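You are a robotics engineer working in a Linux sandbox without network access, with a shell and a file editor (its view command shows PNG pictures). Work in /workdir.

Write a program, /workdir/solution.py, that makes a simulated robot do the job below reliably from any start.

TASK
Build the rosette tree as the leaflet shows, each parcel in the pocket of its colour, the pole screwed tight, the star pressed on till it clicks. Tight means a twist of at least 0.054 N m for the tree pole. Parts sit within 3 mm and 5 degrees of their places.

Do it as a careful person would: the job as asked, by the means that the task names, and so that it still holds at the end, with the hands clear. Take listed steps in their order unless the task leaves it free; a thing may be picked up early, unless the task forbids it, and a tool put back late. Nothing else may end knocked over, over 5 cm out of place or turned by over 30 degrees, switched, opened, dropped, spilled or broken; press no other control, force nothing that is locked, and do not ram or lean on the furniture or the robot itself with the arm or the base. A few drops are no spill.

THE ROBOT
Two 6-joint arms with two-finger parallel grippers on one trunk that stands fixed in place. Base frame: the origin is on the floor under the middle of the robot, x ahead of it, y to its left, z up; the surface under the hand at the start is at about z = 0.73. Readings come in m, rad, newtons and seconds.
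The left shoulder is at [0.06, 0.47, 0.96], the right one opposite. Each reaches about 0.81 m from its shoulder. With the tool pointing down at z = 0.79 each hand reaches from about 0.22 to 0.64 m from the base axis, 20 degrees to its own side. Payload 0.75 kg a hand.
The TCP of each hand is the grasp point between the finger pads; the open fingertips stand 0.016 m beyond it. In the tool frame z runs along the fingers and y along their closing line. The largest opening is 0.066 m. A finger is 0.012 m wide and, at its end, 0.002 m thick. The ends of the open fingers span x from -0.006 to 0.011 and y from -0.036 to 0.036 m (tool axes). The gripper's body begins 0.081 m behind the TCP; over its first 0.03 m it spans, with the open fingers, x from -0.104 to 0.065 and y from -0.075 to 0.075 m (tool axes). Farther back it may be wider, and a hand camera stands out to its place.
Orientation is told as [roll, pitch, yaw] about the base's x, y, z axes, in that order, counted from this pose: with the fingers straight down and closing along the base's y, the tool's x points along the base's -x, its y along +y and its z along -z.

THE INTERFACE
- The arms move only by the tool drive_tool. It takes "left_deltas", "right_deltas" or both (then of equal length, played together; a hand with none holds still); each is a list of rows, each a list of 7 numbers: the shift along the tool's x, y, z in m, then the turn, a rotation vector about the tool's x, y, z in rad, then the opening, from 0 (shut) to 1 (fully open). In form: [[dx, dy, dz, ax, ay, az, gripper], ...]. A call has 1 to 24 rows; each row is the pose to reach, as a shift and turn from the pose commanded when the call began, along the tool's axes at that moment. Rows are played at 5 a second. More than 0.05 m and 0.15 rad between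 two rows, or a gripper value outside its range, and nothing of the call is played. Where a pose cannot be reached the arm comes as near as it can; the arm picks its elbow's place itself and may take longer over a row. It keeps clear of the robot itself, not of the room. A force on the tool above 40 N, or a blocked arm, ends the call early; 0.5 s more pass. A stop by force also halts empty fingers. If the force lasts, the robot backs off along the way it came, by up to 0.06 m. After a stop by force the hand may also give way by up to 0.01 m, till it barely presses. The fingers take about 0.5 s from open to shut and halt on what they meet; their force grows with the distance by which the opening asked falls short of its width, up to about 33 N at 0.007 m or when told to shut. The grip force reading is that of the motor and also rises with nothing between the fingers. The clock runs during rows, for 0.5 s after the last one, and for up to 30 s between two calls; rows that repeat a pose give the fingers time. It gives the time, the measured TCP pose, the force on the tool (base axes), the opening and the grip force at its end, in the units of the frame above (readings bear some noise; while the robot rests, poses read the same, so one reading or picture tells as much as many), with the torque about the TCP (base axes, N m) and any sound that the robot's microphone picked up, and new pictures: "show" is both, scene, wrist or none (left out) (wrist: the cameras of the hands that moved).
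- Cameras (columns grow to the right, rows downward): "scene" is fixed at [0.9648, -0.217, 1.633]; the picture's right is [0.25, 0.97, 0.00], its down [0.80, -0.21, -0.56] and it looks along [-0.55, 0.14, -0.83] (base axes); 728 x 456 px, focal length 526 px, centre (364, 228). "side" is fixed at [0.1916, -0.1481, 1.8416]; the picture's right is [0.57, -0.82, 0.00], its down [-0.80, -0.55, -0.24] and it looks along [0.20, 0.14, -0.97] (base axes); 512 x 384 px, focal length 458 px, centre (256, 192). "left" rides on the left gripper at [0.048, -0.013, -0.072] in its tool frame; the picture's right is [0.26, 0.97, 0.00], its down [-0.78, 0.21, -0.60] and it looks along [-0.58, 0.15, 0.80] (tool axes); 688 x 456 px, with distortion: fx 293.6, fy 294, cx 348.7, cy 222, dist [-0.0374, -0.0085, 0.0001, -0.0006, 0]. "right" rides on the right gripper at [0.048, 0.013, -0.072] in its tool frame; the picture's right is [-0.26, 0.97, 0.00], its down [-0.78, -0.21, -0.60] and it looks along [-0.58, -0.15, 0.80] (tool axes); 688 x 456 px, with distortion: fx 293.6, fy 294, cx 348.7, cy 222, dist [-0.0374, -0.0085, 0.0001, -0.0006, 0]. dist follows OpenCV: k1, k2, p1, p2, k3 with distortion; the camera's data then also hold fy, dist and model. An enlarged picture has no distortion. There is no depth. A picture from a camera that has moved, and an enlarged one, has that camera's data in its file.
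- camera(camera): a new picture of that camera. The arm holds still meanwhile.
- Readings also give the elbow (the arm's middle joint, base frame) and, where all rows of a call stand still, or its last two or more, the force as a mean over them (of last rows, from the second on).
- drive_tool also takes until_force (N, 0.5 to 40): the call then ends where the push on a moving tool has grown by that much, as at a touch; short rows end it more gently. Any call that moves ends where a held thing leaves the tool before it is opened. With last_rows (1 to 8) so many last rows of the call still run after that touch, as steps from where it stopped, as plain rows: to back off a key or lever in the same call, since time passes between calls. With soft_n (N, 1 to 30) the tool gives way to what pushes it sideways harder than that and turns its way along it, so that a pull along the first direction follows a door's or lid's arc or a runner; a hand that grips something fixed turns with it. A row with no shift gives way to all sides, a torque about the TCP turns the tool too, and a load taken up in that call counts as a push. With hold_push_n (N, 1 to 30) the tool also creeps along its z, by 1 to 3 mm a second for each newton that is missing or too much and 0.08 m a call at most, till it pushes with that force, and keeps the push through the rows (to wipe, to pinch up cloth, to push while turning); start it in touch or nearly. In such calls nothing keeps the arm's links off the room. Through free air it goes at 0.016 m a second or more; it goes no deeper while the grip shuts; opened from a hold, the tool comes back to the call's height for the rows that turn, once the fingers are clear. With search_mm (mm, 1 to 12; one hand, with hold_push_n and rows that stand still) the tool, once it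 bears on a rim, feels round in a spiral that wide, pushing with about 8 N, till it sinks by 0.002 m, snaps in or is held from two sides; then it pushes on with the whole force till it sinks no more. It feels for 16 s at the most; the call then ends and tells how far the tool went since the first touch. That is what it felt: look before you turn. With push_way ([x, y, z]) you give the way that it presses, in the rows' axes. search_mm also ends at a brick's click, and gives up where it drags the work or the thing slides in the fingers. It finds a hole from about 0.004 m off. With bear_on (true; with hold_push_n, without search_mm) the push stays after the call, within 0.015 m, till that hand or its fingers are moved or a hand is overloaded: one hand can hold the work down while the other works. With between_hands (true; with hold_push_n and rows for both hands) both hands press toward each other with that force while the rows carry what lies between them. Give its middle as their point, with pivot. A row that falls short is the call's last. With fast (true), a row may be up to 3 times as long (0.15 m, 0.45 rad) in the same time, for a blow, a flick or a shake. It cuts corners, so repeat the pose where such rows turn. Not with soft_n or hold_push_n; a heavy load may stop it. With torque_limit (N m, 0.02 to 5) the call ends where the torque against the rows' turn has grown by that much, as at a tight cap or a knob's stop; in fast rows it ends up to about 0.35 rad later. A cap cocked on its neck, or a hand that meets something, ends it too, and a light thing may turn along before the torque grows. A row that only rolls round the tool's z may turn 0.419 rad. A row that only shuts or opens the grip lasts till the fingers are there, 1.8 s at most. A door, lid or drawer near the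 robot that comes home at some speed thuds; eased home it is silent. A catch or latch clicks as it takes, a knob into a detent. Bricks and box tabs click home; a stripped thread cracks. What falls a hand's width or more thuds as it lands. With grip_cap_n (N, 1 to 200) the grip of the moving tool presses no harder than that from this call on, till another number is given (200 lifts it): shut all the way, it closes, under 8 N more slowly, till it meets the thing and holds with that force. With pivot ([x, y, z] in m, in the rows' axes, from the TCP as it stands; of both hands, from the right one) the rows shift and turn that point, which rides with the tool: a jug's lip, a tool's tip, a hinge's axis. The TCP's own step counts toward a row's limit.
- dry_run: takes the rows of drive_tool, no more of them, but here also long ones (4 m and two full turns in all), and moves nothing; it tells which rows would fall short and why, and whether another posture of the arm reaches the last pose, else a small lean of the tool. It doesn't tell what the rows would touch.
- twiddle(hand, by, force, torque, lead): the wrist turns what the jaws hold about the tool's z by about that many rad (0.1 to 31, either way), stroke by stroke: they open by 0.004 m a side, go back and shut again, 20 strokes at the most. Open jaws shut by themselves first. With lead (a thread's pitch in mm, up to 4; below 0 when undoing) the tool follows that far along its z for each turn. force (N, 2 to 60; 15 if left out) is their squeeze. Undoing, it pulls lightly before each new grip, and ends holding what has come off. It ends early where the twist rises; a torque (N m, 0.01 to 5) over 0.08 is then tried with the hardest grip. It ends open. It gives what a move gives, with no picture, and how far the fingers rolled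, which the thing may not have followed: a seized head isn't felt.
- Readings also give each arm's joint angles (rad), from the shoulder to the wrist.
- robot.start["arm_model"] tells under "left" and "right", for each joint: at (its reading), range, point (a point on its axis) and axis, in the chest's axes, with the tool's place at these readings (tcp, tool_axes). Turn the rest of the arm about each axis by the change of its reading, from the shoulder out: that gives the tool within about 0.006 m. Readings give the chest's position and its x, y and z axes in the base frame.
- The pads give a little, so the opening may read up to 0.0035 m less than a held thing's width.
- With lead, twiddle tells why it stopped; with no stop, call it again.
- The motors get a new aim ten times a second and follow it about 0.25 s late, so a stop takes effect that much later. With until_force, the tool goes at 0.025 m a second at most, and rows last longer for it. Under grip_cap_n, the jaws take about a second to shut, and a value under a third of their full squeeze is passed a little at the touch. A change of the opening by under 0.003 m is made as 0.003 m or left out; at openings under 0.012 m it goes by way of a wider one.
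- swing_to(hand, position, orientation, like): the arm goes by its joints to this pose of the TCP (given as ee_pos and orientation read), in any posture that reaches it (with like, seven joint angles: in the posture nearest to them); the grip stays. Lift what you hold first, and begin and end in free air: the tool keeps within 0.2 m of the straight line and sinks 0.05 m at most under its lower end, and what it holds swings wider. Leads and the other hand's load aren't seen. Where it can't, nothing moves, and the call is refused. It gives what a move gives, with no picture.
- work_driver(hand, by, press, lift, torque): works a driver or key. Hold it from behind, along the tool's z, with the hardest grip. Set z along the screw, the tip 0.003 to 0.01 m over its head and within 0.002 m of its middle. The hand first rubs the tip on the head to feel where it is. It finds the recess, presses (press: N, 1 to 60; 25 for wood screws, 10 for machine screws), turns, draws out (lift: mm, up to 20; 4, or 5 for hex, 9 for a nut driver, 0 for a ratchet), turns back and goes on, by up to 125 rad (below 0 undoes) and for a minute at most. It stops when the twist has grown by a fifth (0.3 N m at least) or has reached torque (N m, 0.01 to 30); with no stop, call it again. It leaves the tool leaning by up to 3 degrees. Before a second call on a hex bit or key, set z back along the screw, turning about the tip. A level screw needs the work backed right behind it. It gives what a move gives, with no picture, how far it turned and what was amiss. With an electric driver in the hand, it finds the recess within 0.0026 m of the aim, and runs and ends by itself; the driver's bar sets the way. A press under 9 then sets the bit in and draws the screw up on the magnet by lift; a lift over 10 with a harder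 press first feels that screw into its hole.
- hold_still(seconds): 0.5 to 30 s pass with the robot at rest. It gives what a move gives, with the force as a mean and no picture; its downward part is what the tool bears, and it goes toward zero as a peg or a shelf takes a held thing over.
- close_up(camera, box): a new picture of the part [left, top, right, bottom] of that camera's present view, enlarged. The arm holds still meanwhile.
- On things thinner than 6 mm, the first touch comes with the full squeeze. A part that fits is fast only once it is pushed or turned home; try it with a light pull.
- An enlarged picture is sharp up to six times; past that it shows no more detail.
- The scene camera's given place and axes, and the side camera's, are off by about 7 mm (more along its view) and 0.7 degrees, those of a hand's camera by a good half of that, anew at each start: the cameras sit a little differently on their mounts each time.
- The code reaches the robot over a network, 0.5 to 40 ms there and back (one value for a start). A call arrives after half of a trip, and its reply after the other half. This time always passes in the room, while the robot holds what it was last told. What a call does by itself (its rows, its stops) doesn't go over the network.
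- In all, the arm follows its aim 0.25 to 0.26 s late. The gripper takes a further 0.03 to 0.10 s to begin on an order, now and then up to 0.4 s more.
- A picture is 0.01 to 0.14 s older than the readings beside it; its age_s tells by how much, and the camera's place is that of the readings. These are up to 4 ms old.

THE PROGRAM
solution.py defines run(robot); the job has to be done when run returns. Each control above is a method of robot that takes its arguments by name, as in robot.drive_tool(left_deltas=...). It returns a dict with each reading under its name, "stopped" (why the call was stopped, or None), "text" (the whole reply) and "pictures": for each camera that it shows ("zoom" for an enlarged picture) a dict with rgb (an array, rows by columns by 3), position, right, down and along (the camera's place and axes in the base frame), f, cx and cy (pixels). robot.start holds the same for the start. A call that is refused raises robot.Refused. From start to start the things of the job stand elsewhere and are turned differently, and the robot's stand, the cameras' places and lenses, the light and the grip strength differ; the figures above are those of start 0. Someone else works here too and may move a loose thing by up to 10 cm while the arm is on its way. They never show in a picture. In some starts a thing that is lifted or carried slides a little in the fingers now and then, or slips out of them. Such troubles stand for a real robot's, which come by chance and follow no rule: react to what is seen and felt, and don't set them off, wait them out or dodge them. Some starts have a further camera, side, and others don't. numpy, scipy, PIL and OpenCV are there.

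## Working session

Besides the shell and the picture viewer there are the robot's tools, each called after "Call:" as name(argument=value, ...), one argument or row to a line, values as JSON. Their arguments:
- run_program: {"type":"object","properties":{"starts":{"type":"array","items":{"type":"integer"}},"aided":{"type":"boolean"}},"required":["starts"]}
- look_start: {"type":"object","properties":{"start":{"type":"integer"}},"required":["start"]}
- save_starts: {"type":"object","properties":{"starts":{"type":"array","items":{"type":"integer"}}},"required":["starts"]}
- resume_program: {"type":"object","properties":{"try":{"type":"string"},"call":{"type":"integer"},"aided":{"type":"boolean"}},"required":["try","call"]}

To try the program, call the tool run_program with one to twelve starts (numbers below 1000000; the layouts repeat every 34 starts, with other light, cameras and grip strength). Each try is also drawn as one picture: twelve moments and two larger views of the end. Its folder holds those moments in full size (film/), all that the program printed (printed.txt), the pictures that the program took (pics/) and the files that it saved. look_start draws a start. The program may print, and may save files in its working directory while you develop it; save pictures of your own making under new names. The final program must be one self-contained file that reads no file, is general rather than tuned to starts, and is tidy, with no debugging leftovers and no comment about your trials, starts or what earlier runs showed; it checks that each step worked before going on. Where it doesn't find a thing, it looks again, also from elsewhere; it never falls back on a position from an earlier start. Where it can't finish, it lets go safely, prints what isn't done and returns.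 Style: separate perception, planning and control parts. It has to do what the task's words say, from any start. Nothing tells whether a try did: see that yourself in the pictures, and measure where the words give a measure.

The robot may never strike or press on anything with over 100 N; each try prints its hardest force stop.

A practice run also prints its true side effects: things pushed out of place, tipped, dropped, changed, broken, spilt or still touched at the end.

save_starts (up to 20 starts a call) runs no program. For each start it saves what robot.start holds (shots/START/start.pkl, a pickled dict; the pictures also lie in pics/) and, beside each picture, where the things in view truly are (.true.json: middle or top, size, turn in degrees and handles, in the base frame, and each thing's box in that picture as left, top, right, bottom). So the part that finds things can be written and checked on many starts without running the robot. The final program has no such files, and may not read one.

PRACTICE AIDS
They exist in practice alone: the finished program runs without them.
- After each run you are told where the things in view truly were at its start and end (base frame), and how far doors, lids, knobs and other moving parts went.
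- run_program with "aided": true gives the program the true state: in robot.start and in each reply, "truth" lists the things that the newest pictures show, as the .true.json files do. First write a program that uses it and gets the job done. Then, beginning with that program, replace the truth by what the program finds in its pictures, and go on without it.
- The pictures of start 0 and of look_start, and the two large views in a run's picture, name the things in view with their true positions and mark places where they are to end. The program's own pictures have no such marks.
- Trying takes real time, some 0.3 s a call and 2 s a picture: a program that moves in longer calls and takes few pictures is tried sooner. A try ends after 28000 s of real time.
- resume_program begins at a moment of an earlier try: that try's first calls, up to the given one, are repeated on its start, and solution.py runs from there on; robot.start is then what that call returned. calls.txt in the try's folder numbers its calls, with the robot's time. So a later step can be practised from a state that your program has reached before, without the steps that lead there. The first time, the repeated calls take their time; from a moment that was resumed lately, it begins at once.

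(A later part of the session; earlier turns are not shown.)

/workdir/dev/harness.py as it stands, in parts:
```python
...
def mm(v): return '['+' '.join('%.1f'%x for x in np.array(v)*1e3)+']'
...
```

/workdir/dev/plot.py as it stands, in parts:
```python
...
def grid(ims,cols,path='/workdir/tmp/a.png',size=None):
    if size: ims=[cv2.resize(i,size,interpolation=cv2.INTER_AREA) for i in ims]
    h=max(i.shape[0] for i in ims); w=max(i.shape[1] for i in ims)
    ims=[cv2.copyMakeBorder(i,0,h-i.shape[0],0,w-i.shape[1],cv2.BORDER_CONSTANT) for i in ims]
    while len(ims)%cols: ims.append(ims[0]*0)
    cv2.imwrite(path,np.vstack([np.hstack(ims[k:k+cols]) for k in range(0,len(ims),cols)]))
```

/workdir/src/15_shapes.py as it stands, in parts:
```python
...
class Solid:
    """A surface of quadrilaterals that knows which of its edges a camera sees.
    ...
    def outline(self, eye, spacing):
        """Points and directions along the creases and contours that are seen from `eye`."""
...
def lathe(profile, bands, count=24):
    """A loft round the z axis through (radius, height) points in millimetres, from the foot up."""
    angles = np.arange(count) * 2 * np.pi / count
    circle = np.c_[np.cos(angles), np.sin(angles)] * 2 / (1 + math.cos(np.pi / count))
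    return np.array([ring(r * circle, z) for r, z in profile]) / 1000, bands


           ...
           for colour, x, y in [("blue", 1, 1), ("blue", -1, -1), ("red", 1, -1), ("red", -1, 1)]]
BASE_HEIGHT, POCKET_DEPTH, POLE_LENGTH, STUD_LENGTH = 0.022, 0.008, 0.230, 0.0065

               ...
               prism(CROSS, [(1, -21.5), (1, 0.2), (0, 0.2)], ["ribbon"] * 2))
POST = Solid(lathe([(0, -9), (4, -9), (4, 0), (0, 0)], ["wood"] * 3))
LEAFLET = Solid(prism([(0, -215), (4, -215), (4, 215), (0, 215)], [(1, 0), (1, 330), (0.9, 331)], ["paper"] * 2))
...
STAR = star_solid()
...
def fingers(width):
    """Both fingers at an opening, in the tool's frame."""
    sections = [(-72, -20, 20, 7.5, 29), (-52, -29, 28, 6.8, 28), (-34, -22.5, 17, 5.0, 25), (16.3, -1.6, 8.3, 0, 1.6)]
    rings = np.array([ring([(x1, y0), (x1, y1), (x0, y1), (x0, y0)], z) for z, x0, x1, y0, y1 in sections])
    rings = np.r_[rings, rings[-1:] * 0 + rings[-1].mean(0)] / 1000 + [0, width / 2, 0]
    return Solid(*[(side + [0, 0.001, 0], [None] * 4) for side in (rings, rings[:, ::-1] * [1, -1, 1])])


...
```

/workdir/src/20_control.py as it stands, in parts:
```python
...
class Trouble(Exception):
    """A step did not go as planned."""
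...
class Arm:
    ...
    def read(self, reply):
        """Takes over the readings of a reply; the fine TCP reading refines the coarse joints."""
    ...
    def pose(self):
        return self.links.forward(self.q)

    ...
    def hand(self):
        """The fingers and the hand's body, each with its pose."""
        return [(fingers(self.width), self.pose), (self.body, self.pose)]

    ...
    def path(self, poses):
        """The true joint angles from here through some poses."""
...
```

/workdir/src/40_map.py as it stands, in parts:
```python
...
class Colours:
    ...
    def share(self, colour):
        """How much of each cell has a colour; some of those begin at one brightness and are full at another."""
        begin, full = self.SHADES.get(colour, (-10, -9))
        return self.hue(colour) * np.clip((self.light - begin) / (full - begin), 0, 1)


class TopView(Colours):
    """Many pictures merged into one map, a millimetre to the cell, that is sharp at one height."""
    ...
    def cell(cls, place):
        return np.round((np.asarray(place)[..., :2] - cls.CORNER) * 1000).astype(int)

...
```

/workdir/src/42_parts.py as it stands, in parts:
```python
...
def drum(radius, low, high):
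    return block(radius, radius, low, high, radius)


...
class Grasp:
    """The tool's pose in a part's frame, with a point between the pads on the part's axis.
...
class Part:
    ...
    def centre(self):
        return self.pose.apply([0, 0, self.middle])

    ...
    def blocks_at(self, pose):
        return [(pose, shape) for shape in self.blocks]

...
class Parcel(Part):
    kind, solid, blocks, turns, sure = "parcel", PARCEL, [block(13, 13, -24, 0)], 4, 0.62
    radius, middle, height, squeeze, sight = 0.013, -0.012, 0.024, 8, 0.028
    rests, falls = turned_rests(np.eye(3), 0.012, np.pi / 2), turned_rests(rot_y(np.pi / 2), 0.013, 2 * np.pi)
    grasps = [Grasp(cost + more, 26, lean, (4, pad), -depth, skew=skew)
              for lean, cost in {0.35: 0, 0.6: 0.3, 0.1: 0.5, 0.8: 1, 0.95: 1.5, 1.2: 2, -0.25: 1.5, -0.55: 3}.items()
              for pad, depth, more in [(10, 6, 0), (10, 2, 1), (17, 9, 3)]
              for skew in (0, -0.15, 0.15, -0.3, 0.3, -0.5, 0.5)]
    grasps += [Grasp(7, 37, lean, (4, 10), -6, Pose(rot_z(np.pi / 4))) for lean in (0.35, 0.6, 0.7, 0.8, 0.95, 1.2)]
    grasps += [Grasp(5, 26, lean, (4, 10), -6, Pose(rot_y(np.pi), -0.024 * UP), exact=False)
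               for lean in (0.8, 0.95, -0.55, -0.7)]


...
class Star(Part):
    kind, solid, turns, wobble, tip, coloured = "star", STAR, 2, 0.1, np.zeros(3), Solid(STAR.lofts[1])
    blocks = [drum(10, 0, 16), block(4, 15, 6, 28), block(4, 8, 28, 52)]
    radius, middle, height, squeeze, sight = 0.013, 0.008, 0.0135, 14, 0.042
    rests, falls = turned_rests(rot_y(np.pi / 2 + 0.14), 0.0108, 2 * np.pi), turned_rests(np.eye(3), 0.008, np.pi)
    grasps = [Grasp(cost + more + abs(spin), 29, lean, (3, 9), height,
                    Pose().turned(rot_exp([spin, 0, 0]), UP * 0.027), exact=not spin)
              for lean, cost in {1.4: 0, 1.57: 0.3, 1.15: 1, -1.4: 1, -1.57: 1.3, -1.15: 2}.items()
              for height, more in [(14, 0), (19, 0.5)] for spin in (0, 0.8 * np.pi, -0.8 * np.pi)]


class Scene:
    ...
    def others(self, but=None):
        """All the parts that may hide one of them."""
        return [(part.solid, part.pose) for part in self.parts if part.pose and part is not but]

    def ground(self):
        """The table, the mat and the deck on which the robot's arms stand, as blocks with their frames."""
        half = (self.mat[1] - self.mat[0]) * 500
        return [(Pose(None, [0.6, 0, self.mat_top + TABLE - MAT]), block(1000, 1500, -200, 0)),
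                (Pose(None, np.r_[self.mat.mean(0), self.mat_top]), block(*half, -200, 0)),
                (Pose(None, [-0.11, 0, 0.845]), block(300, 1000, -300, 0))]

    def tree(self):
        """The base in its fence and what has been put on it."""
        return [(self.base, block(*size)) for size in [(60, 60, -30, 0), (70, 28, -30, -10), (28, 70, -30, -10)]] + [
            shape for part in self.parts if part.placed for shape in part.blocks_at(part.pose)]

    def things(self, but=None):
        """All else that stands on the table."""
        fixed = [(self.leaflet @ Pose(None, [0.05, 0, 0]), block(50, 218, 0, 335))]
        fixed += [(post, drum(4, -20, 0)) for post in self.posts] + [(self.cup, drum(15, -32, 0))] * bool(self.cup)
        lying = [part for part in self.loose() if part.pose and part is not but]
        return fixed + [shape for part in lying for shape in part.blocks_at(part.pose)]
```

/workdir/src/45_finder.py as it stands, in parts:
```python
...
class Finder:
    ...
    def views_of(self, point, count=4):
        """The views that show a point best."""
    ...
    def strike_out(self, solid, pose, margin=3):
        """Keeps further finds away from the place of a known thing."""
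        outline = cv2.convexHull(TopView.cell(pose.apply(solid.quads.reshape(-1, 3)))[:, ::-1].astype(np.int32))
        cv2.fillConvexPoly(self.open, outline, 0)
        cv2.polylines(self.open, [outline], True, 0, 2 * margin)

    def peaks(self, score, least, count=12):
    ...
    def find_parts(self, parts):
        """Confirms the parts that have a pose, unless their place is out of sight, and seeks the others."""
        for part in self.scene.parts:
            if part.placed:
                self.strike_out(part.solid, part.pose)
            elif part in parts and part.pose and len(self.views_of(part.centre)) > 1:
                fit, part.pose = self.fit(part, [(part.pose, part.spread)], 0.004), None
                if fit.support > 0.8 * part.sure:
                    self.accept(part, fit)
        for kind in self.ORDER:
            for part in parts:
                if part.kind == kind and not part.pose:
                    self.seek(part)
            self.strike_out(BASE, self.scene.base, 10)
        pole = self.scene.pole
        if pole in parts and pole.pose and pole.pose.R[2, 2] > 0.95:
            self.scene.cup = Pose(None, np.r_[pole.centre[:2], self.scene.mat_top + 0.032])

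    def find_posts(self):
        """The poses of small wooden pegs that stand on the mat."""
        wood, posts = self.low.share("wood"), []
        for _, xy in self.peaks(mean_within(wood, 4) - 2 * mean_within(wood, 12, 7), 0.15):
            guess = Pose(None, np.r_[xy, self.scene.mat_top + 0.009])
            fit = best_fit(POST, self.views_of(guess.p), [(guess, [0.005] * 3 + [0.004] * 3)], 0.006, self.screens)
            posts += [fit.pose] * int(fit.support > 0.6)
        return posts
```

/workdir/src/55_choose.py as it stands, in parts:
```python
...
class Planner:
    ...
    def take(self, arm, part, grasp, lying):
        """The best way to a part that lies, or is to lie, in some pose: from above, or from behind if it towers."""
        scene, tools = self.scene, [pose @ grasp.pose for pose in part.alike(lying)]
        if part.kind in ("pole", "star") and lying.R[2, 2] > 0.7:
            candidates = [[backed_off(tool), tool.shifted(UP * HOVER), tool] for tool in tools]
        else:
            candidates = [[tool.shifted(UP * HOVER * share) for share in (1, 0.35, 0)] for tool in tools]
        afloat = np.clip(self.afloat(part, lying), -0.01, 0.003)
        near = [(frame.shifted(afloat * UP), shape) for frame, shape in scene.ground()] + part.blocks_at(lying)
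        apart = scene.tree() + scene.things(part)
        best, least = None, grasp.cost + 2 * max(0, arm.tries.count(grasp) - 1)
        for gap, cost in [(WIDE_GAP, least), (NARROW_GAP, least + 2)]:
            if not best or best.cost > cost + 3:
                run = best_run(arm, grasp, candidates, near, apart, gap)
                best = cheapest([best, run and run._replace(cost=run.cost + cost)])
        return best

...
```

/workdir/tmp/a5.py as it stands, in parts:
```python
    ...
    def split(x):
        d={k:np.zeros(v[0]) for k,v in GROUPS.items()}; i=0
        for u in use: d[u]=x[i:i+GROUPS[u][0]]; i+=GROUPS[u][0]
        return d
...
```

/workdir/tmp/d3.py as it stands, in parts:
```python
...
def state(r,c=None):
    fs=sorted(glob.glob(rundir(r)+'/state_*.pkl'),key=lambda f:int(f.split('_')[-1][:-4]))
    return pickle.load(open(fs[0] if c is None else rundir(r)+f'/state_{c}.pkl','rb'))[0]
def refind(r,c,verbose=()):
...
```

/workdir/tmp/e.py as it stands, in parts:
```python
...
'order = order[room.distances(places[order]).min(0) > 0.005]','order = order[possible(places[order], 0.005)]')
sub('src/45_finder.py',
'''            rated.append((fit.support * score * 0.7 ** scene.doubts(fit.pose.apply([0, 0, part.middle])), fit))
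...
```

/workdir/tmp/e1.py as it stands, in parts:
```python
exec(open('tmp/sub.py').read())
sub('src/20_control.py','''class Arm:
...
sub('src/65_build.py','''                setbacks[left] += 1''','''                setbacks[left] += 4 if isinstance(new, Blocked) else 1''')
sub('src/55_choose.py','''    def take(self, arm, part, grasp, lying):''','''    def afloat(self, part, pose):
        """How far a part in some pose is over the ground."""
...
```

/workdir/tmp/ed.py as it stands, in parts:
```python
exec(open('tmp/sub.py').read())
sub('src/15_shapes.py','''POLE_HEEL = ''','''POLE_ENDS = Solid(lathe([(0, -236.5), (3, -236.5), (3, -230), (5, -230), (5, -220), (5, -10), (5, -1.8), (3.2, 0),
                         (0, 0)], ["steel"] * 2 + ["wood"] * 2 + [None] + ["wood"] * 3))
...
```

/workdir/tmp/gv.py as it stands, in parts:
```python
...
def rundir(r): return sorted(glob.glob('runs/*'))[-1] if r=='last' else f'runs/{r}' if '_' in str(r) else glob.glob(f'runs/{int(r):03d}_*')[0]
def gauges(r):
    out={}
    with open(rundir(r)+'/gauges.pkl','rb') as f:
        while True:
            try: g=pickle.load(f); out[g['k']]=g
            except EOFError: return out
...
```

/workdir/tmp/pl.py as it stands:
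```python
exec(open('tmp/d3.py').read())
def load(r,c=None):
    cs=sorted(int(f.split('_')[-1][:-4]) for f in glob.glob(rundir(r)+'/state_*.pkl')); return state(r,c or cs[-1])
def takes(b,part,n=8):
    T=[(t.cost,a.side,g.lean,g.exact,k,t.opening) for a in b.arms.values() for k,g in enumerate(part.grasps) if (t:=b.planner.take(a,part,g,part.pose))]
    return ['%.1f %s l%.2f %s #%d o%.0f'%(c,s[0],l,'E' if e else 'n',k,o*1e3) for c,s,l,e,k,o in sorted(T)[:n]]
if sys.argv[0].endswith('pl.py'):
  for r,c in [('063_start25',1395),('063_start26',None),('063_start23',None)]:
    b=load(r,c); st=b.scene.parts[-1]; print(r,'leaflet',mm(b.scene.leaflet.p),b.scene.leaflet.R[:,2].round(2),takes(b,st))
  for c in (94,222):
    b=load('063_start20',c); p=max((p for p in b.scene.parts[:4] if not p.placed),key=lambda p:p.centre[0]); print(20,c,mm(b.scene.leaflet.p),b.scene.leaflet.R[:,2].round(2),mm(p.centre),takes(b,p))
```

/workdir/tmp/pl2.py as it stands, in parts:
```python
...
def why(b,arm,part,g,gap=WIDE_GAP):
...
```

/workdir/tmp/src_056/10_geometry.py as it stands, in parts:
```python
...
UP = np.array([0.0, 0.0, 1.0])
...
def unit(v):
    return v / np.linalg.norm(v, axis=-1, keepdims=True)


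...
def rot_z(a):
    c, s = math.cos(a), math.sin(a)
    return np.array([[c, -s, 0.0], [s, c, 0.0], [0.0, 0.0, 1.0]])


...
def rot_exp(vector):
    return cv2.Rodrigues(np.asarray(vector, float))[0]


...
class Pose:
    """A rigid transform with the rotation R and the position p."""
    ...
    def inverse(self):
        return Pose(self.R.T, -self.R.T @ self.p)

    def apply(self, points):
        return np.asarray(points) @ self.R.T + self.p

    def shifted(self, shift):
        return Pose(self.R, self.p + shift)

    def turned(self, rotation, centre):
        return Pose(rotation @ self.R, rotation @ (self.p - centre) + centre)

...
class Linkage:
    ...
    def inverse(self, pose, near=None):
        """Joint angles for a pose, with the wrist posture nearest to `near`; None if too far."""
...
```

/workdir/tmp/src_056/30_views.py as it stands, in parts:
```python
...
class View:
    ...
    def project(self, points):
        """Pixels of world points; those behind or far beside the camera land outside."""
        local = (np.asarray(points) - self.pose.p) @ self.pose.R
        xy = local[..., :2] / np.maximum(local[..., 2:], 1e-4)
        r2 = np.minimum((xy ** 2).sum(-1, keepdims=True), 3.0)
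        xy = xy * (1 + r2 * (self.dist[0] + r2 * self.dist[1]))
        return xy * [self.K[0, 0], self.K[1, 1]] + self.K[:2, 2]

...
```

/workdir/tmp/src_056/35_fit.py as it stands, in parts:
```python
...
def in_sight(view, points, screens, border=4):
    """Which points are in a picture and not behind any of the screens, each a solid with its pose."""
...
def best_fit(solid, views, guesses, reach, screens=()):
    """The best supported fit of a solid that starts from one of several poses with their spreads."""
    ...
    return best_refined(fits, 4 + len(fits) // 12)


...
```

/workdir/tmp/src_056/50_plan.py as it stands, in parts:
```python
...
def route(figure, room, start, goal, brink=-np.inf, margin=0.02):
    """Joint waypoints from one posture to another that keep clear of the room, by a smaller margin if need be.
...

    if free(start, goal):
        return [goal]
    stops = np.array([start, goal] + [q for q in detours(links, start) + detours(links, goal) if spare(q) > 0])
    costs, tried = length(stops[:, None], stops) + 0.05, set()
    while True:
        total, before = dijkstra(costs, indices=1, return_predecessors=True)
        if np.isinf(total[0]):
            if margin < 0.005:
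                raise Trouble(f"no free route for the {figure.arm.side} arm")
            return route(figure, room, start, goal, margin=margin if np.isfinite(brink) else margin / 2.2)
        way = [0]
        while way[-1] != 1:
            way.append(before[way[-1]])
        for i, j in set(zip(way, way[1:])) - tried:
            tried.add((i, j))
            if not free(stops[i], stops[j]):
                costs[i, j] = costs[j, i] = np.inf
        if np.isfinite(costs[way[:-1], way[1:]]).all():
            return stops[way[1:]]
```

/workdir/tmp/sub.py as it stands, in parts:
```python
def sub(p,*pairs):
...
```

View /workdir/tmp/a.png

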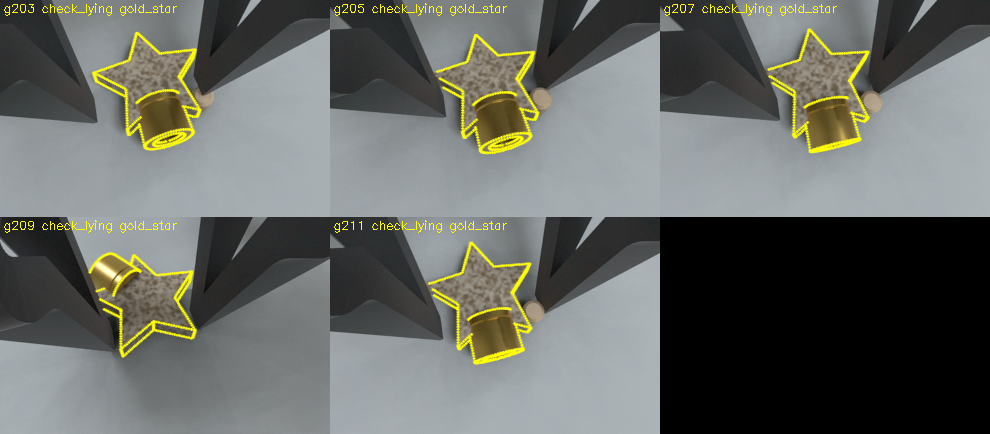

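```bash
cd /workdir && sed -n '/^#1401/,/^#1414/p;/^#1444/,/^#1457/p' runs/063_start25/log.txt | cut -c1-60; grep -l "gold star.*spot" runs/0[456]*/log.txt | head -20; for f in $(grep -l "gold star.*spot" runs/0[56]*/log.txt | head -4); do echo $f; grep -A12 -m1 "gold star.*spot" $f | cut -c1-90 | grep -v tinted; done
```

```text
#1401 2601s    g202 check_lying gold_star n1 sup 0.72 d [1.4
#1401 2601s       tinted 0.41
#1404 2607s       nudge [1.6 0.5 6.5] step [1.4 15.2 1.4 -1.
#1406 2615s    g203 check_lying gold_star n2 sup 0.78 d [0.1
#1406 2615s       tinted 0.32
#1407 2627s       nudge [2.4 1.5 9.5] step [-2.6 21.2 0.0 11
#1408 2635s       nudge [2.5 1.4 11.3] step [0.4 24.4 0.0 0.
#1409 2643s       nudge [2.7 1.4 12.4] step [0.3 27.1 0.0 1.
#1410 2650s       nudge [2.7 1.4 12.3] step [0.5 26.9 0.0 1.
#1411 2658s       nudge [2.8 1.3 12.4] step [1.5 26.5 0.6 -2
#1412 2666s       nudge [2.9 1.4 12.3] step [1.5 26.5 0.6 -1
#1414 2679s TROUBLE the right arm did not get there: stopped
#1444 2878s ERRAND gold star right lean 1.57 cost 22.7 at [4
#1448 2887s    g208 check_lying gold_star n1 sup 0.71 d [-0.
#1448 2887s       tinted 0.21
#1451 2900s       nudge [-4.1 -3.2 -3.3] step [0.0 -6.3 0.6 
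#1453 2906s    g209 check_lying gold_star n2 sup 0.72 d [-0.
#1453 2906s       tinted 0.20
#1454 2917s       nudge [-3.0 -3.4 -0.9] step [2.4 8.7 -22.0
#1456 2929s TROUBLE the right arm did not get there: stopped
#1456 2929s RECOVER
#1457 2933s ERRAND gold star right lean 1.4 cost 20.7 at [44
runs/048_start10/log.txt
runs/054_start18/log.txt
runs/055_start71/log.txt
runs/063_start25/log.txt
runs/063_start27/log.txt
runs/054_start18/log.txt
#1467 2811s ERRAND gold star right lean 1.57 cost 5.8 at [455.2 -161.3 748.0] spot [391.5 
#1473 2819s    g202 check_lying gold_star n1 sup 0.83 d [-2.2 -1.2 -0.8] [0.4 -0.6 0.0]
#1476 2821s       nudge [2.5 0.8 1.1] step [1.4 13.1 -5.1 -4.0 -19.7 7.1] err [-1.9 2.7 -1
#1478 2824s    g203 check_lying gold_star n2 sup 0.75 d [0.3 0.2 0.6] [-0.2 -0.3 0.1]
#1479 2826s       nudge [-1.1 -0.9 0.1] step [4.0 3.6 9.3 -8.9 -9.7 12.9] err [1.7 -2.5 4.
#1480 2827s       nudge [-0.2 -0.2 0.5] step [-0.9 6.1 -3.7 2.5 -6.1 -2.1] err [-1.9 -1.6 
#1481 2831s       nudge [0.8 0.3 1.2] step [1.4 4.2 -0.9 -5.8 -3.8 6.6] err [-0.2 -1.0 -3.
#1482 2843s       nudge [1.1 0.9 1.0] step [0.5 1.1 3.1 0.0 -3.4 1.0] err [0.6 -0.7 -2.2 -
#1483 2856s       nudge [0.9 0.6 1.0] step [-0.5 0.5 2.6 2.5 1.6 -1.6] err [-0.6 -1.0 -2.1
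#1484 2871s       nudge [0.9 0.7 1.0] step [0.0 1.0 2.0 0.0 0.0 8.9] err [0.6 -2.4 2.0 -3.
#1485 2881s       nudge [-0.1 -0.1 1.1] step [0.0 2.2 -1.4 2.6 6.0 3.2] err [-0.9 -2.5 0.2
#1488 2910s    grip 0.0274 13.2
#1492 2917s    g204 check_held gold_star n1 sup 0.71 d [-0.1 -1.4 -0.1] [-0.5 -0.5 -2.1]
runs/055_start71/log.txt
#2020 4933s ERRAND gold star right lean 1.15 cost 15.9 at [647.0 -704.2 739.5] spot [350.5
#2025 4946s    g233 check_lying gold_star n1 sup 0.19 d [4.3 -1.4 -10.9] [-52.3 -110.0 109
#2025 4946s TROUBLE the gold star is not where it was seen
#2025 4946s RECOVER
#2035 4966s    g234 check_lying gold_star n2 sup 0.35 d [5.0 -3.8 -5.4] [-1.3 -7.7 -1.5]
#2035 4966s TROUBLE the gold star is not where it was seen
#2135 5047s SURVEY missing: ['gold star']
#2135 5047s TROUBLE there is no way to bring the gold star
#2135 5047s RECOVER
#2143 5064s    g235 check_lying gold_star n2 sup 0.29 d [0.8 -2.7 -1.3] [-0.4 -0.7 -2.0]
#2143 5064s TROUBLE the gold star is not where it was seen
#2243 5159s SURVEY missing: ['gold star']
#2243 5159s TROUBLE there is no way to bring the gold star
runs/063_start25/log.txt
#1444 2878s ERRAND gold star right lean 1.57 cost 22.7 at [445.6 -173.0 751.0] spot [392.5
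#1448 2887s    g208 check_lying gold_star n1 sup 0.71 d [-0.3 3.4 0.1] [0.1 -0.9 -2.3]
#1451 2900s       nudge [-4.1 -3.2 -3.3] step [0.0 -6.3 0.6 1.2 -20.0 2.8] err [0.1 2.7 7.
#1453 2906s    g209 check_lying gold_star n2 sup 0.72 d [-0.1 -0.3 0.0] [-1.0 0.6 -0.1]
#1454 2917s       nudge [-3.0 -3.4 -0.9] step [2.4 8.7 -22.0 -9.4 11.6 14.8] err [0.8 -0.1
#1456 2929s TROUBLE the right arm did not get there: stopped in row 2 (right hand): the fo
#1456 2929s RECOVER
#1457 2933s ERRAND gold star right lean 1.4 cost 20.7 at [444.9 -169.8 751.2] 
#1461 2938s    g210 check_lying gold_star n1 sup 0.75 d [0.4 -3.4 -1.0] [0.2 -0.3 0.2]
#1464 2951s       nudge [-2.1 1.9 -0.5] step [-1.3 -6.5 3.0 -7.1 -10.2 2.5] err [5.0 0.7 0
runs/063_start27/log.txt
#1361 2529s ERRAND gold star right lean 1.4 cost 7.9 at [396.3 -134.3 751.8] spot [339.6 -
#1368 2537s    g199 check_lying gold_star n1 sup 0.86 d [-1.3 -0.9 -4.4] [1.3 0.4 -0.6]
#1371 2539s       nudge [0.2 -0.3 -0.1] step [1.1 11.8 1.5 -0.8 -11.0 0.0] err [-1.1 0.8 -
#1373 2548s    g200 check_lying gold_star n2 sup 0.70 d [0.6 0.5 1.2] [-0.1 -1.3 -0.1]
#1374 2553s       nudge [1.3 -0.2 0.2] step [7.4 -5.7 12.3 -19.6 -24.2 17.3] err [-0.9 2.3
#1375 2553s       nudge [-0.1 -0.4 -0.2] step [1.7 0.7 6.7 1.2 -9.5 0.0] err [0.2 0.4 0.2 
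#1376 2556s       nudge [-0.4 -0.8 -0.5] step [0.0 1.7 0.4 1.9 -4.4 0.0] err [-0.0 0.8 0.5
#1379 2571s    grip 0.0273 11.1
#1383 2576s    g201 check_held gold_star n1 sup 0.35 d [0.4 1.2 3.6] [1.4 2.5 0.1]
#1383 2576s TROUBLE the gold star does not sit well in the hand
#1385 2579s       nudge [0.0 -0.6 -0.1] step [0.0 16.4 -1.2 4.1 -16.4 -0.9] err [0.1 -0.4 
```

```bash
cd /workdir && cat > tmp/pl3.py <<'E'
exec(open('tmp/pl2.py').read())
b=load('063_start25',1395); st=b.scene.parts[-1]; arm=b.arms['right']
for k,g in enumerate(st.grasps):
    if k%3 and k<18: print(k,g.lean,why(b,arm,st,g)[:4])
G=gauges('063_start25'); post=b.scene.posts[0]
for h in (9,10,11,12,13,14,15):
    sol=Solid(lathe([(0,-h),(4,-h),(4,0),(0,0)],["wood"]*3)); out=[]
    for k in (205,207,211):
        f=G[k]['fit']; g=Pose(None,np.r_[post.p[:2],b.scene.mat_top+h/1000])
        r=best_fit(sol,f.views,[(g,[0.005]*3+[0.002]*3)],0.006,[(STAR,f.pose)])
        out.append('%.2f %s rel %s'%(r.support,mm(r.pose.p-g.p),mm(f.pose.inverse().apply(r.pose.p))))
    print(h,out)
print('planned rel',mm(st.pose.inverse().apply(post.p)))
E
python3 tmp/pl3.py
```

```text
base [526.2 -7.5 760.1] cup [612.5 -107.6 770.1] [('red parcel', '[621.9 -16.3 750.3]'), ('wood pole', '[612.5 -107.6 755.4]'), ('brown trunk', '[589.2 98.5 762.4]')]
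1 1.4 ['h-21 pc0.1 ground:-5 gold star0:2', 'h-21 pc0.7 ground:-5 gold star0:2']
2 1.4 ['h-70 pc0.0 ground:-3 post:1 gold star0:1']
4 1.4 ['h-21 pc0.1 ground:-5 gold star0:1', 'h-21 pc0.7 ground:-5 gold star0:1']
5 1.4 ['h-70 pc0.0 ground:-2 post:-2 gold star0:3']
7 1.57 ['h32 pc0.1 ground:-5 gold star0:2']
8 1.57 ['h32 pc0.0 ground:-4 post:1 gold star0:1']
10 1.57 ['h32 pc0.1 ground:-5 gold star0:1']
11 1.57 ['h32 pc0.0 ground:-3 post:-2 gold star0:3']
13 1.15 ['h-52 pc0.0 ground:-6 gold star0:1', 'h-52 pc0.6 ground:-6 gold star0:1']
14 1.15 ['h-145 pc0.0 ground:-4 post:0 gold star0:1']
16 1.15 ['h-52 pc0.0 ground:-6 gold star0:1', 'h-52 pc0.6 ground:-6 gold star0:1']
17 1.15 ['h-145 pc0.0 ground:-3 post:-2 gold star0:2']
9 ['0.59 [1.3 -2.4 -0.5] rel [-2.8 -19.1 12.3]', '0.60 [1.1 -2.5 0.1] rel [-3.1 -19.1 12.6]', '0.62 [1.1 -2.1 -1.5] rel [-1.7 -19.3 13.2]']
10 ['0.65 [1.3 -2.5 -1.5] rel [-2.7 -19.2 12.3]', '0.59 [1.4 -2.3 -0.6] rel [-3.3 -18.9 12.3]', '0.70 [1.3 -2.1 -1.9] rel [-2.3 -19.1 13.1]']
11 ['0.66 [1.3 -2.4 -2.0] rel [-3.2 -19.1 12.2]', '0.65 [1.6 -2.2 -1.4] rel [-3.4 -18.7 12.2]', '0.66 [1.4 -2.1 -2.3] rel [-2.8 -18.9 12.9]']
12 ['0.60 [1.2 -2.5 -2.6] rel [-3.6 -19.1 12.3]', '0.64 [1.5 -2.3 -1.9] rel [-3.9 -18.7 12.2]', '0.68 [1.5 -2.1 -2.9] rel [-3.3 -18.8 12.8]']
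13 ['0.60 [1.2 -2.5 -3.4] rel [-3.9 -19.1 12.3]', '0.63 [1.5 -2.3 -1.9] rel [-4.9 -18.6 12.0]', '0.86 [3.7 -2.7 5.0] rel [-11.7 -15.6 11.3]']
14 ['0.56 [1.6 -2.4 -2.0] rel [-6.1 -18.4 11.7]', '0.64 [1.5 -2.4 -2.5] rel [-5.3 -18.5 12.1]', '0.85 [3.7 -2.7 4.1] rel [-11.8 -15.5 11.3]']
15 ['0.51 [1.7 -2.4 -2.9] rel [-6.2 -18.4 11.6]', '0.56 [1.6 -2.4 -3.2] rel [-5.6 -18.4 12.0]', '0.84 [3.8 -2.7 3.6] rel [-12.2 -15.4 11.1]']
planned rel [-1.9 -18.7 12.4]
```

```bash
cd /workdir && cat > tmp/pl3.py <<'E'
exec(open('tmp/pl.py').read())
R={}
ims=[]
for r in ['063_start%d'%k for k in (20,21,22,24,26,27,28,29)]:
    b=state(r); V=pickle.load(open(rundir(r)+'/survey_94.pkl','rb')); post=b.scene.posts[0]
    V=[v for v in V if in_sight(v,post.p[None],[(fingers(v.width),v.tool)]+b.scene.others(),30)[0]]; V.sort(key=lambda v:np.linalg.norm(v.pose.p-post.p)); V=V[:5]
    for h in (9,12,14,16,18):
      for rad in (4,4.5,5):
        sol=Solid(lathe([(0,-h),(rad,-h),(rad,0),(0,0)],["wood"]*3)); g=Pose(None,np.r_[post.p[:2],b.scene.mat_top+h/1000])
        f=best_fit(sol,V,[(g,[0.004,0.004,0.002]+[0.002]*3)],0.004); R.setdefault((h,rad),[]).append((f.support,(f.pose.p-g.p)[2]*1e3))
    v=min(V,key=lambda v:-unit(post.p-v.pose.p)[2]); px=v.project(post.p); k=100/(0.02*v.K[0,0]/np.linalg.norm(v.pose.p-post.p))
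    M=np.array([[k,0,100-k*px[0]],[0,k,100-k*px[1]]]); im=cv2.warpAffine(np.ascontiguousarray(v.rgb[...,::-1]),M,(200,200),flags=cv2.INTER_CUBIC)
    for u in v.project(post.apply(POST.outline(post.inverse().apply(v.pose.p),0.002)[0])): cv2.circle(im,tuple(int(x) for x in M@np.r_[u,1]),1,(255,0,0),-1)
    ims.append(im)
for k,v in R.items(): print(k,np.mean(v,0).round(2))
grid(ims,4)
E
python3 tmp/pl3.py
```

```text
(9, 4) [0.8  0.34]
(9, 4.5) [0.77 0.51]
(9, 5) [0.54 0.57]
(12, 4) [ 0.81 -1.3 ]
(12, 4.5) [ 0.62 -0.79]
(12, 5) [0.43 0.05]
(14, 4) [ 0.57 -0.53]
(14, 4.5) [0.49 0.  ]
(14, 5) [0.36 0.25]
(16, 4) [ 0.48 -0.34]
(16, 4.5) [0.44 0.27]
(16, 5) [0.32 0.77]
(18, 4) [ 0.46 -0.15]
(18, 4.5) [0.42 0.33]
(18, 5) [0.31 0.68]
```

View /workdir/tmp/a.png

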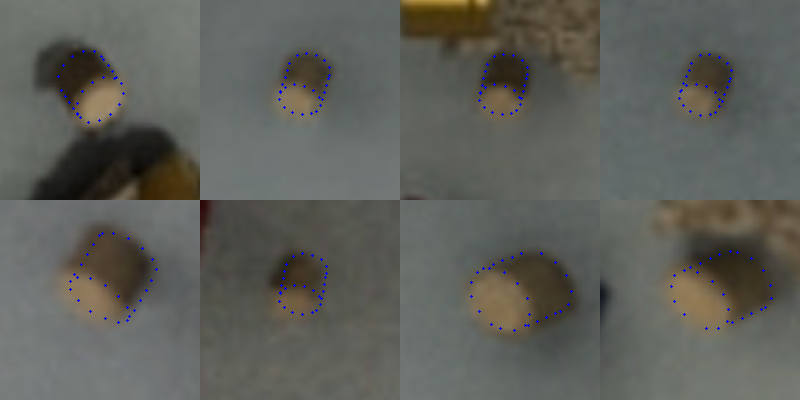

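```bash
cd /workdir && cat > tmp/e2.py <<'E'
exec(open('tmp/sub.py').read())
sub('src/15_shapes.py','POST = Solid(lathe([(0, -9), (4, -9), (4, 0), (0, 0)], ["wood"] * 3))','POST = Solid(lathe([(0, 0), (4, 0), (4, 10.5), (0, 10.5)], ["wood"] * 3))')
sub('src/45_finder.py','''guess = Pose(None, np.r_[xy, self.scene.mat_top + 0.009])''','''guess = Pose(None, np.r_[xy, self.scene.mat_top])''',
'''        pole = self.scene.pole
        if pole in parts and pole.pose and pole.pose.R[2, 2] > 0.95:
            self.scene.cup = Pose(None, np.r_[pole.centre[:2], self.scene.mat_top + 0.032])
''','''        for part in parts:
            if part.stand and part.pose and part.pose.R[2, 2] > 0.95:
                self.scene.stands[part.kind] = Pose(None, np.r_[part.centre[:2], self.scene.mat_top]), part.stand
''')
E
grep -n "cup\|posts" src/*.py
```

```text
src/42_parts.py:180:    """The workplace: the mat's corners, the leaflet, base, cup and small posts, and the parts in order.
src/42_parts.py:186:        self.mat = self.leaflet = self.base = self.cup = None
src/42_parts.py:187:        self.posts, self.refuted, self.pole = [], [], Pole("wood")
src/42_parts.py:285:        fixed += [(post, drum(4, -20, 0)) for post in self.posts] + [(self.cup, drum(15, -32, 0))] * bool(self.cup)
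src/45_finder.py:197:            self.scene.cup = Pose(None, np.r_[pole.centre[:2], self.scene.mat_top + 0.032])
src/45_finder.py:199:    def find_posts(self):
src/45_finder.py:201:        wood, posts = self.low.share("wood"), []
src/45_finder.py:205:            posts += [fit.pose] * int(fit.support > 0.6)
src/45_finder.py:206:        return posts
src/60_crew.py:62:        scene.posts = finder.find_posts()
```

```bash
cd /workdir && sed -n 60,125p src/40_map.py; cat > tmp/pl3.py <<'E'
exec(open('tmp/pl.py').read())
ims=[]
for d in sorted(glob.glob('runs/0[56]*')):
    r=d.split('/')[1]
    if not os.path.exists(d+'/survey_94.pkl'): continue
    try: b=state(r)
    except Exception: continue
    s=b.scene; P=s.base.p+[-0.15,-0.16,0]; P[2]=s.mat_top+0.0105
    ok=[p for p in s.posts if np.linalg.norm((p.p-P)[:2])<0.008]
    if len(ok)!=1 or len(s.posts)!=1:
        print(r,len(ok),len(s.posts)); V=pickle.load(open(d+'/survey_94.pkl','rb'))
        V=[v for v in V if in_sight(v,P[None],[(fingers(v.width),v.tool)],30)[0]]; v=min(V,key=lambda v:np.linalg.norm(v.pose.p-P))
        px=v.project(P); k=100/(0.04*v.K[0,0]/np.linalg.norm(v.pose.p-P))
        M=np.array([[k,0,100-k*px[0]],[0,k,100-k*px[1]]]); im=cv2.warpAffine(np.ascontiguousarray(v.rgb[...,::-1]),M,(200,200),flags=cv2.INTER_CUBIC); cv2.putText(im,r,(3,12),0,0.4,(0,255,255)); ims.append(im)
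grid(ims,6)
E
python3 tmp/pl3.py
```

```text
    def __init__(self, image):
        red, green, blue = np.moveaxis(image, -1, 0)
        self.light, self.tint = (red + green + blue) / 3, red - green + 1j * (blue - green)

    def hue(self, colour):
        """How much of each cell has the tint of a colour."""
        relative = self.tint / np.complex64(self.TINTS[colour])
        return np.clip(relative.real, 0, 1) * np.exp(-(np.angle(relative) / 0.45) ** 2)

    def share(self, colour):
        """How much of each cell has a colour; some of those begin at one brightness and are full at another."""
        begin, full = self.SHADES.get(colour, (-10, -9))
        return self.hue(colour) * np.clip((self.light - begin) / (full - begin), 0, 1)


class TopView(Colours):
    """Many pictures merged into one map, a millimetre to the cell, that is sharp at one height."""

    CORNER, SHAPE, COARSE = np.array([0.14, -0.70]), (720, 1280), 8

    def __init__(self, layers, height):
        """Each layer is a view with its clear share and the logarithm of the mat's colour in it."""
        rows, columns = (np.arange(0, n, self.COARSE) + (self.COARSE - 1) / 2 for n in self.SHAPE)
        xy = self.place(np.stack(np.meshgrid(rows, columns, indexing="ij"), -1))
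        points = np.concatenate([xy, np.full(xy.shape[:2] + (1,), height)], -1)
        colours, total = np.zeros(self.SHAPE + (3,), np.float32), np.full(self.SHAPE, 1e-4, np.float32)
        for view, clear, grey in layers:
            rays = points - view.pose.p
            distance = np.linalg.norm(rays, axis=2)
            pixels = self.fine(view.project(points))
            weight = sample(clear, pixels) * self.fine((rays[..., 2] / distance) ** 6 / distance ** 3 / 255)
            colours += sample(logarithms(view, grey), pixels) * weight[..., None]
            total += weight
        super().__init__(colours / total[..., None])
        self.seen = total > 0.01

    def fine(self, grid):
        return cv2.resize(grid.astype(np.float32), self.SHAPE[::-1])

    @classmethod
    def place(cls, cell):
        return cls.CORNER + np.asarray(cell) / 1000

    @classmethod
    def cell(cls, place):
        return np.round((np.asarray(place)[..., :2] - cls.CORNER) * 1000).astype(int)

    def holes(self):
        """How much each cell looks like the dark bore of a light hub."""
        return np.clip(mean_within(self.light, 10, 7) - mean_within(self.light, 4), 0, 0.4)

    def rim(self, place, radius):
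        """How much the colour changes across most of a circle."""
        angles = np.arange(180).reshape(18, 10) * np.pi / 90
        circle = np.stack([np.sin(angles), np.cos(angles)], -1)
        layers = self.light / 3, self.tint.real.copy(), self.tint.imag.copy()
        inner, outer = (np.array([sample(layer, self.cell(place)[::-1] + (1000 * radius + offset) * circle).mean(1)
                                  for layer in layers]) for offset in (-6, 6))
        return np.median(np.linalg.norm(inner - outer, axis=0))

    def spokes(self, radius, inner):
        """How well the brightness in a ring round each cell runs in straight lines to that cell."""
        light = cv2.GaussianBlur(self.light, (0, 0), 0.8)
        slope = (cv2.Sobel(light, -1, 0, 1) + 1j * cv2.Sobel(light, -1, 1, 0)) ** 2
        grain = cv2.GaussianBlur(np.dstack([slope.real, slope.imag, abs(slope)]), (0, 0), 1.5)
054_start4 0 0
055_start70 0 0
056_start104 0 0
060_start138 0 0
061_start140 0 0
061_start147 0 0
063_start23 0 0
```

View /workdir/tmp/a.png

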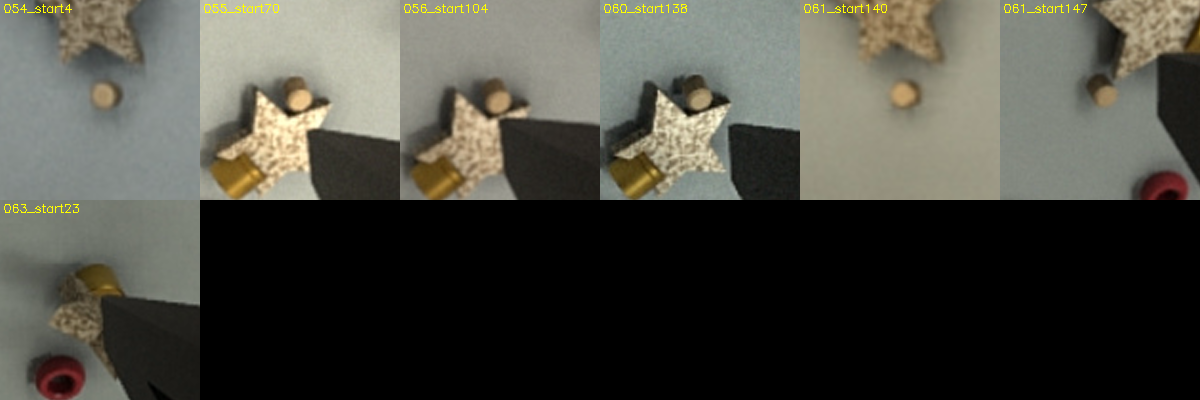

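```bash
cd /workdir && cat > tmp/e2.py <<'E'
exec(open('tmp/sub.py').read())
sub('src/15_shapes.py','POST = Solid(lathe([(0, -9), (4, -9), (4, 0), (0, 0)], ["wood"] * 3))','POST = Solid(lathe([(0, -10.5), (4, -10.5), (4, 0), (0, 0)], ["wood"] * 3))')
sub('src/45_finder.py','''        outline = cv2.convexHull(TopView.cell(pose.apply(solid.quads.reshape(-1, 3)))[:, ::-1].astype(np.int32))
        cv2.fillConvexPoly(self.open, outline, 0)
        cv2.polylines(self.open, [outline], True, 0, 2 * margin)
''','''        for quad in TopView.cell(pose.apply(solid.quads))[..., ::-1].astype(np.int32, order="C"):
            cv2.fillConvexPoly(self.open, quad, 0)
            cv2.polylines(self.open, [quad], True, 0, 2 * margin)
''','''        pole = self.scene.pole
        if pole in parts and pole.pose and pole.pose.R[2, 2] > 0.95:
            self.scene.cup = Pose(None, np.r_[pole.centre[:2], self.scene.mat_top + 0.032])
''','''        standing = {part.kind: np.r_[part.centre[:2], self.scene.mat_top]
                    for part in parts if part.pose and part.pose.R[2, 2] > 0.95}
        if "pole" in standing:
            self.scene.cup = Pose(None, standing["pole"] + 0.032 * UP)
        if "star" in standing and not self.scene.posts:
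            self.scene.posts = [Pose(None, standing["star"] + POST_HEIGHT * UP)]
''','''self.low.share("wood"), []''','''self.low.share("wood") * self.open, []''',
'''self.scene.mat_top + 0.009])''','''self.scene.mat_top + POST_HEIGHT])''',
'''            fit = best_fit(POST, self.views_of(guess.p), [(guess, [0.005] * 3 + [0.004] * 3)], 0.006, self.screens)''',
'''            fit = best_fit(POST, self.views_of(guess.p), [(guess, [0.005] * 2 + [0.003] * 4)], 0.006, screens)''',
'''        wood, posts = self''','''        wood, posts, screens = self''','''* self.open, []''','''* self.open, [], self.scene.others()''')
sub('src/15_shapes.py','BASE_HEIGHT, POCKET_DEPTH, POLE_LENGTH, STUD_LENGTH = 0.022, 0.008, 0.230, 0.0065','BASE_HEIGHT, POCKET_DEPTH, POLE_LENGTH, STUD_LENGTH, POST_HEIGHT = 0.022, 0.008, 0.230, 0.0065, 0.0105')
sub('src/60_crew.py','scene.posts = finder.find_posts()','scene.posts += finder.find_posts()')
sub('src/42_parts.py','''    grasps = [Grasp(cost + more + abs(spin), 29, lean, (3, 9), height,
                    Pose().turned(rot_exp([spin, 0, 0]), UP * 0.027), exact=not spin)
              for lean, cost in {1.4: 0, 1.57: 0.3, 1.15: 1, -1.4: 1, -1.57: 1.3, -1.15: 2}.items()
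              for height, more in [(14, 0), (19, 0.5)] for spin in (0, 0.8 * np.pi, -0.8 * np.pi)]
''','''    grasps = [Grasp(cost + more + abs(spin) + (way < 0), 29, way * lean, (3, 13.5 if spin else 9), height,
                    Pose().turned(rot_exp([spin, 0, 0]), UP * 0.027), exact=not spin and cost < 2)
              for lean, cost in {1.4: 0, 1.57: 0.3, 1.15: 1, 0.97: 2, 1.9: 2, 2.15: 2, 2.4: 2}.items() for way in (1, -1)
              for height, more in [(14, 0), (19, 0.5)][:1 + (cost < 2)] for spin in (0, 0.8 * np.pi, -0.8 * np.pi)]
''','''    grasps += [Grasp(5, 26, lean''','''    grasps += [Grasp(7, 37, lean, (4, 14), -4, Pose(rot_z(np.pi / 4 + skew)), exact=False)
               for lean in (0.7, 0.8, 0.87, 0.95) for skew in (-0.12, 0, 0.12)]
    grasps += [Grasp(5, 26, lean''','''    def things(self, but=None):''','''    def spikes(self, but):
        """The thin things on the table, made thicker, as they could slip between the points that stand for a hand."""
        pole = [(self.pole.pose, drum(7, -236, 2))] * bool(self.pole.pose and not self.pole.placed)
        return [(post, drum(9, -20, 3)) for post in self.posts] + pole * (but is not self.pole)

    def things(self, but=None):''')
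sub('src/55_choose.py','''        near = [(frame.shifted(afloat * UP), shape) for frame, shape in scene.ground()] + part.blocks_at(lying)
        apart = scene.tree() + scene.things(part)
''','''        ground = [(frame.shifted(afloat * UP), shape) for frame, shape in scene.ground()]
        near, apart = ground + part.blocks_at(lying) + scene.spikes(part), scene.tree() + scene.things(part)
''')
sub('src/50_plan.py','''            if margin < 0.005:
                raise Trouble(f"no free route for the {figure.arm.side} arm")
            return route(figure, room, start, goal, margin=margin if np.isfinite(brink) else margin / 2.2)
''','''            least = np.clip(min(clear for _, clear, _ in ends) - 0.001, -0.003, 0.004)
            if margin <= least:
                raise Trouble(f"no free route for the {figure.arm.side} arm")
            smaller = margin / 2.3 if margin > 0.005 else least
            return route(figure, room, start, goal, margin=margin if np.isfinite(brink) else smaller)
''')
E
python3 tmp/e2.py && cat > tmp/posts.py <<'E'
exec(open('tmp/pl.py').read())
cv2.setNumThreads(1)
for r in sys.argv[1:]:
    b=state(r); S,F=refind(r,94); P=S.base.p[:2]+[-0.15,-0.16]; out=[]
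    for p in S.parts:
        olds=[o for o in b.scene.parts if o.kind==p.kind and o.size==p.size and o.pose and (p.kind!='parcel' or o.colour==p.colour)]
        if not p.pose: out.append('MISSING '+p.name); continue
        o=min(olds,key=lambda o:np.linalg.norm(o.centre-p.centre)); d=np.linalg.norm(o.centre-p.centre)
        if d>0.005: out.append('%s %.1fmm'%(p.name,d*1e3))
    sup=[]; bf=best_fit
    def best_fit(*a): f=bf(*a); sup.append(round(float(f.support),2)); return f
    posts=F.find_posts(); best_fit=bf
    print(r,[mm(p.p[:2]-P) for p in posts],sup,out,flush=True)
E
export OMP_NUM_THREADS=1; python3 tmp/posts.py 054_start4 055_start70 056_start104 060_start138 061_start140 061_start147 055_start71 055_start76 055_start77 055_start81 > tmp/o1.txt 2>&1 & python3 tmp/posts.py 063_start2{0,1,2,3,4,5,6,7,8,9} > tmp/o2.txt 2>&1; wait; cat tmp/o1.txt tmp/o2.txt; python3 tmp/pl.py
```

```text
054_start4 ['[-1.2 0.6]'] [0.72, 0.39, 0.44, 0.15, 0.41, 0.52, 0.3, 0.39, 0.27, 0.14, 0.28, 0.4] []
055_start70 ['[0.4 -0.4]'] [0.8, 0.42, 0.35, 0.27, 0.27, 0.38, 0.37, 0.09, 0.5, 0.23, 0.17, 0.16] []
Traceback (most recent call last):
  File "/workdir/tmp/posts.py", line 8, in <module>
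    o=min(olds,key=lambda o:np.linalg.norm(o.centre-p.centre)); d=np.linalg.norm(o.centre-p.centre)
ValueError: min() iterable argument is empty
063_start20 ['[-0.2 1.0]'] [0.8, 0.36, 0.25, 0.33, 0.21, 0.23, 0.29, 0.2, 0.35, 0.28, 0.34, 0.18] []
063_start21 ['[0.0 1.1]'] [0.83, 0.24, 0.16, 0.2, 0.34, 0.39, 0.45, 0.36, 0.17, 0.51, 0.38, 0.43] []
063_start22 ['[-0.8 1.1]'] [0.9, 0.24, 0.07, 0.24, 0.12, 0.4, 0.18, 0.25, 0.14, 0.27, 0.37, 0.37] []
063_start23 [] [0.29, 0.38, 0.4, 0.34, 0.41, 0.24, 0.31, 0.22, 0.25, 0.08, 0.16, 0.46] ['MISSING gold star']
063_start24 ['[1.7 -0.5]'] [0.82, 0.38, 0.22, 0.4, 0.24, 0.44, 0.22, 0.23, 0.5, 0.33, 0.32, 0.31] []
063_start25 ['[0.8 -0.4]'] [0.91, 0.22, 0.08, 0.32, 0.33, 0.43, 0.42, 0.07, 0.46, 0.32, 0.18, 0.33] []
063_start26 ['[-0.2 0.2]'] [0.74, 0.51, 0.4, 0.42, 0.38, 0.13, 0.26, 0.32, 0.34, 0.36, 0.34, 0.45] ['little cream rosette 1099.8mm']
063_start27 ['[0.2 1.2]'] [0.87, 0.2, 0.4, 0.35, 0.54, 0.26, 0.35, 0.25, 0.38, 0.23, 0.34, 0.29] []
063_start28 ['[1.7 -1.3]'] [0.84, 0.17, 0.42, 0.35, 0.29, 0.26, 0.26, 0.15, 0.52, 0.42, 0.07, 0.46] []
063_start29 ['[0.1 0.7]', '[32.1 262.7]'] [0.88, 0.22, 0.85, 0.37, 0.27, 0.13, 0.48, 0.39, 0.41, 0.26, 0.41, 0.37] []
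063_start25 leaflet [707.1 -4.0 739.0] [0.5  0.   0.87] ['2.6 r l1.40 n #1 o43', '2.9 r l1.57 n #13 o43', '3.1 r l1.40 n #4 o43', '3.4 r l1.57 n #16 o43', '3.6 r l1.15 n #25 o43', '3.7 r l-1.40 n #8 o43', '4.0 r l-1.57 n #20 o43', '4.1 r l1.15 n #28 o43']
063_start26 leaflet [605.9 37.9 739.0] [ 0.5  -0.    0.87] ['4.5 r l1.15 n #25 o43', '4.8 r l1.15 n #28 o43', '5.2 r l-1.15 n #32 o43', '5.5 r l-1.15 n #35 o43', '5.7 r l0.97 n #37 o43', '6.4 r l-0.97 n #41 o43', '7.4 r l1.40 n #4 o43', '9.5 r l1.90 n #42 o37']
063_start23 leaflet [651.3 -8.0 739.0] [0.5  0.   0.87] ['4.5 r l2.40 n #55 o43', '5.5 r l-2.40 n #58 o43', '5.7 r l-2.40 n #59 o43', '5.8 l l-2.40 n #59 o43']
20 94 [661.2 -3.9 739.0] [0.5  0.   0.86] [621.9 -16.3 750.3] ['18.4 r l0.87 n #181 o51', '20.5 r l0.80 n #178 o51', '50.5 r l0.95 n #184 o51']
20 222 [661.2 -3.9 739.0] [0.5  0.   0.86] [621.9 -16.3 750.3] ['22.0 r l0.87 n #181 o45', '22.5 r l0.80 n #178 o45']
```

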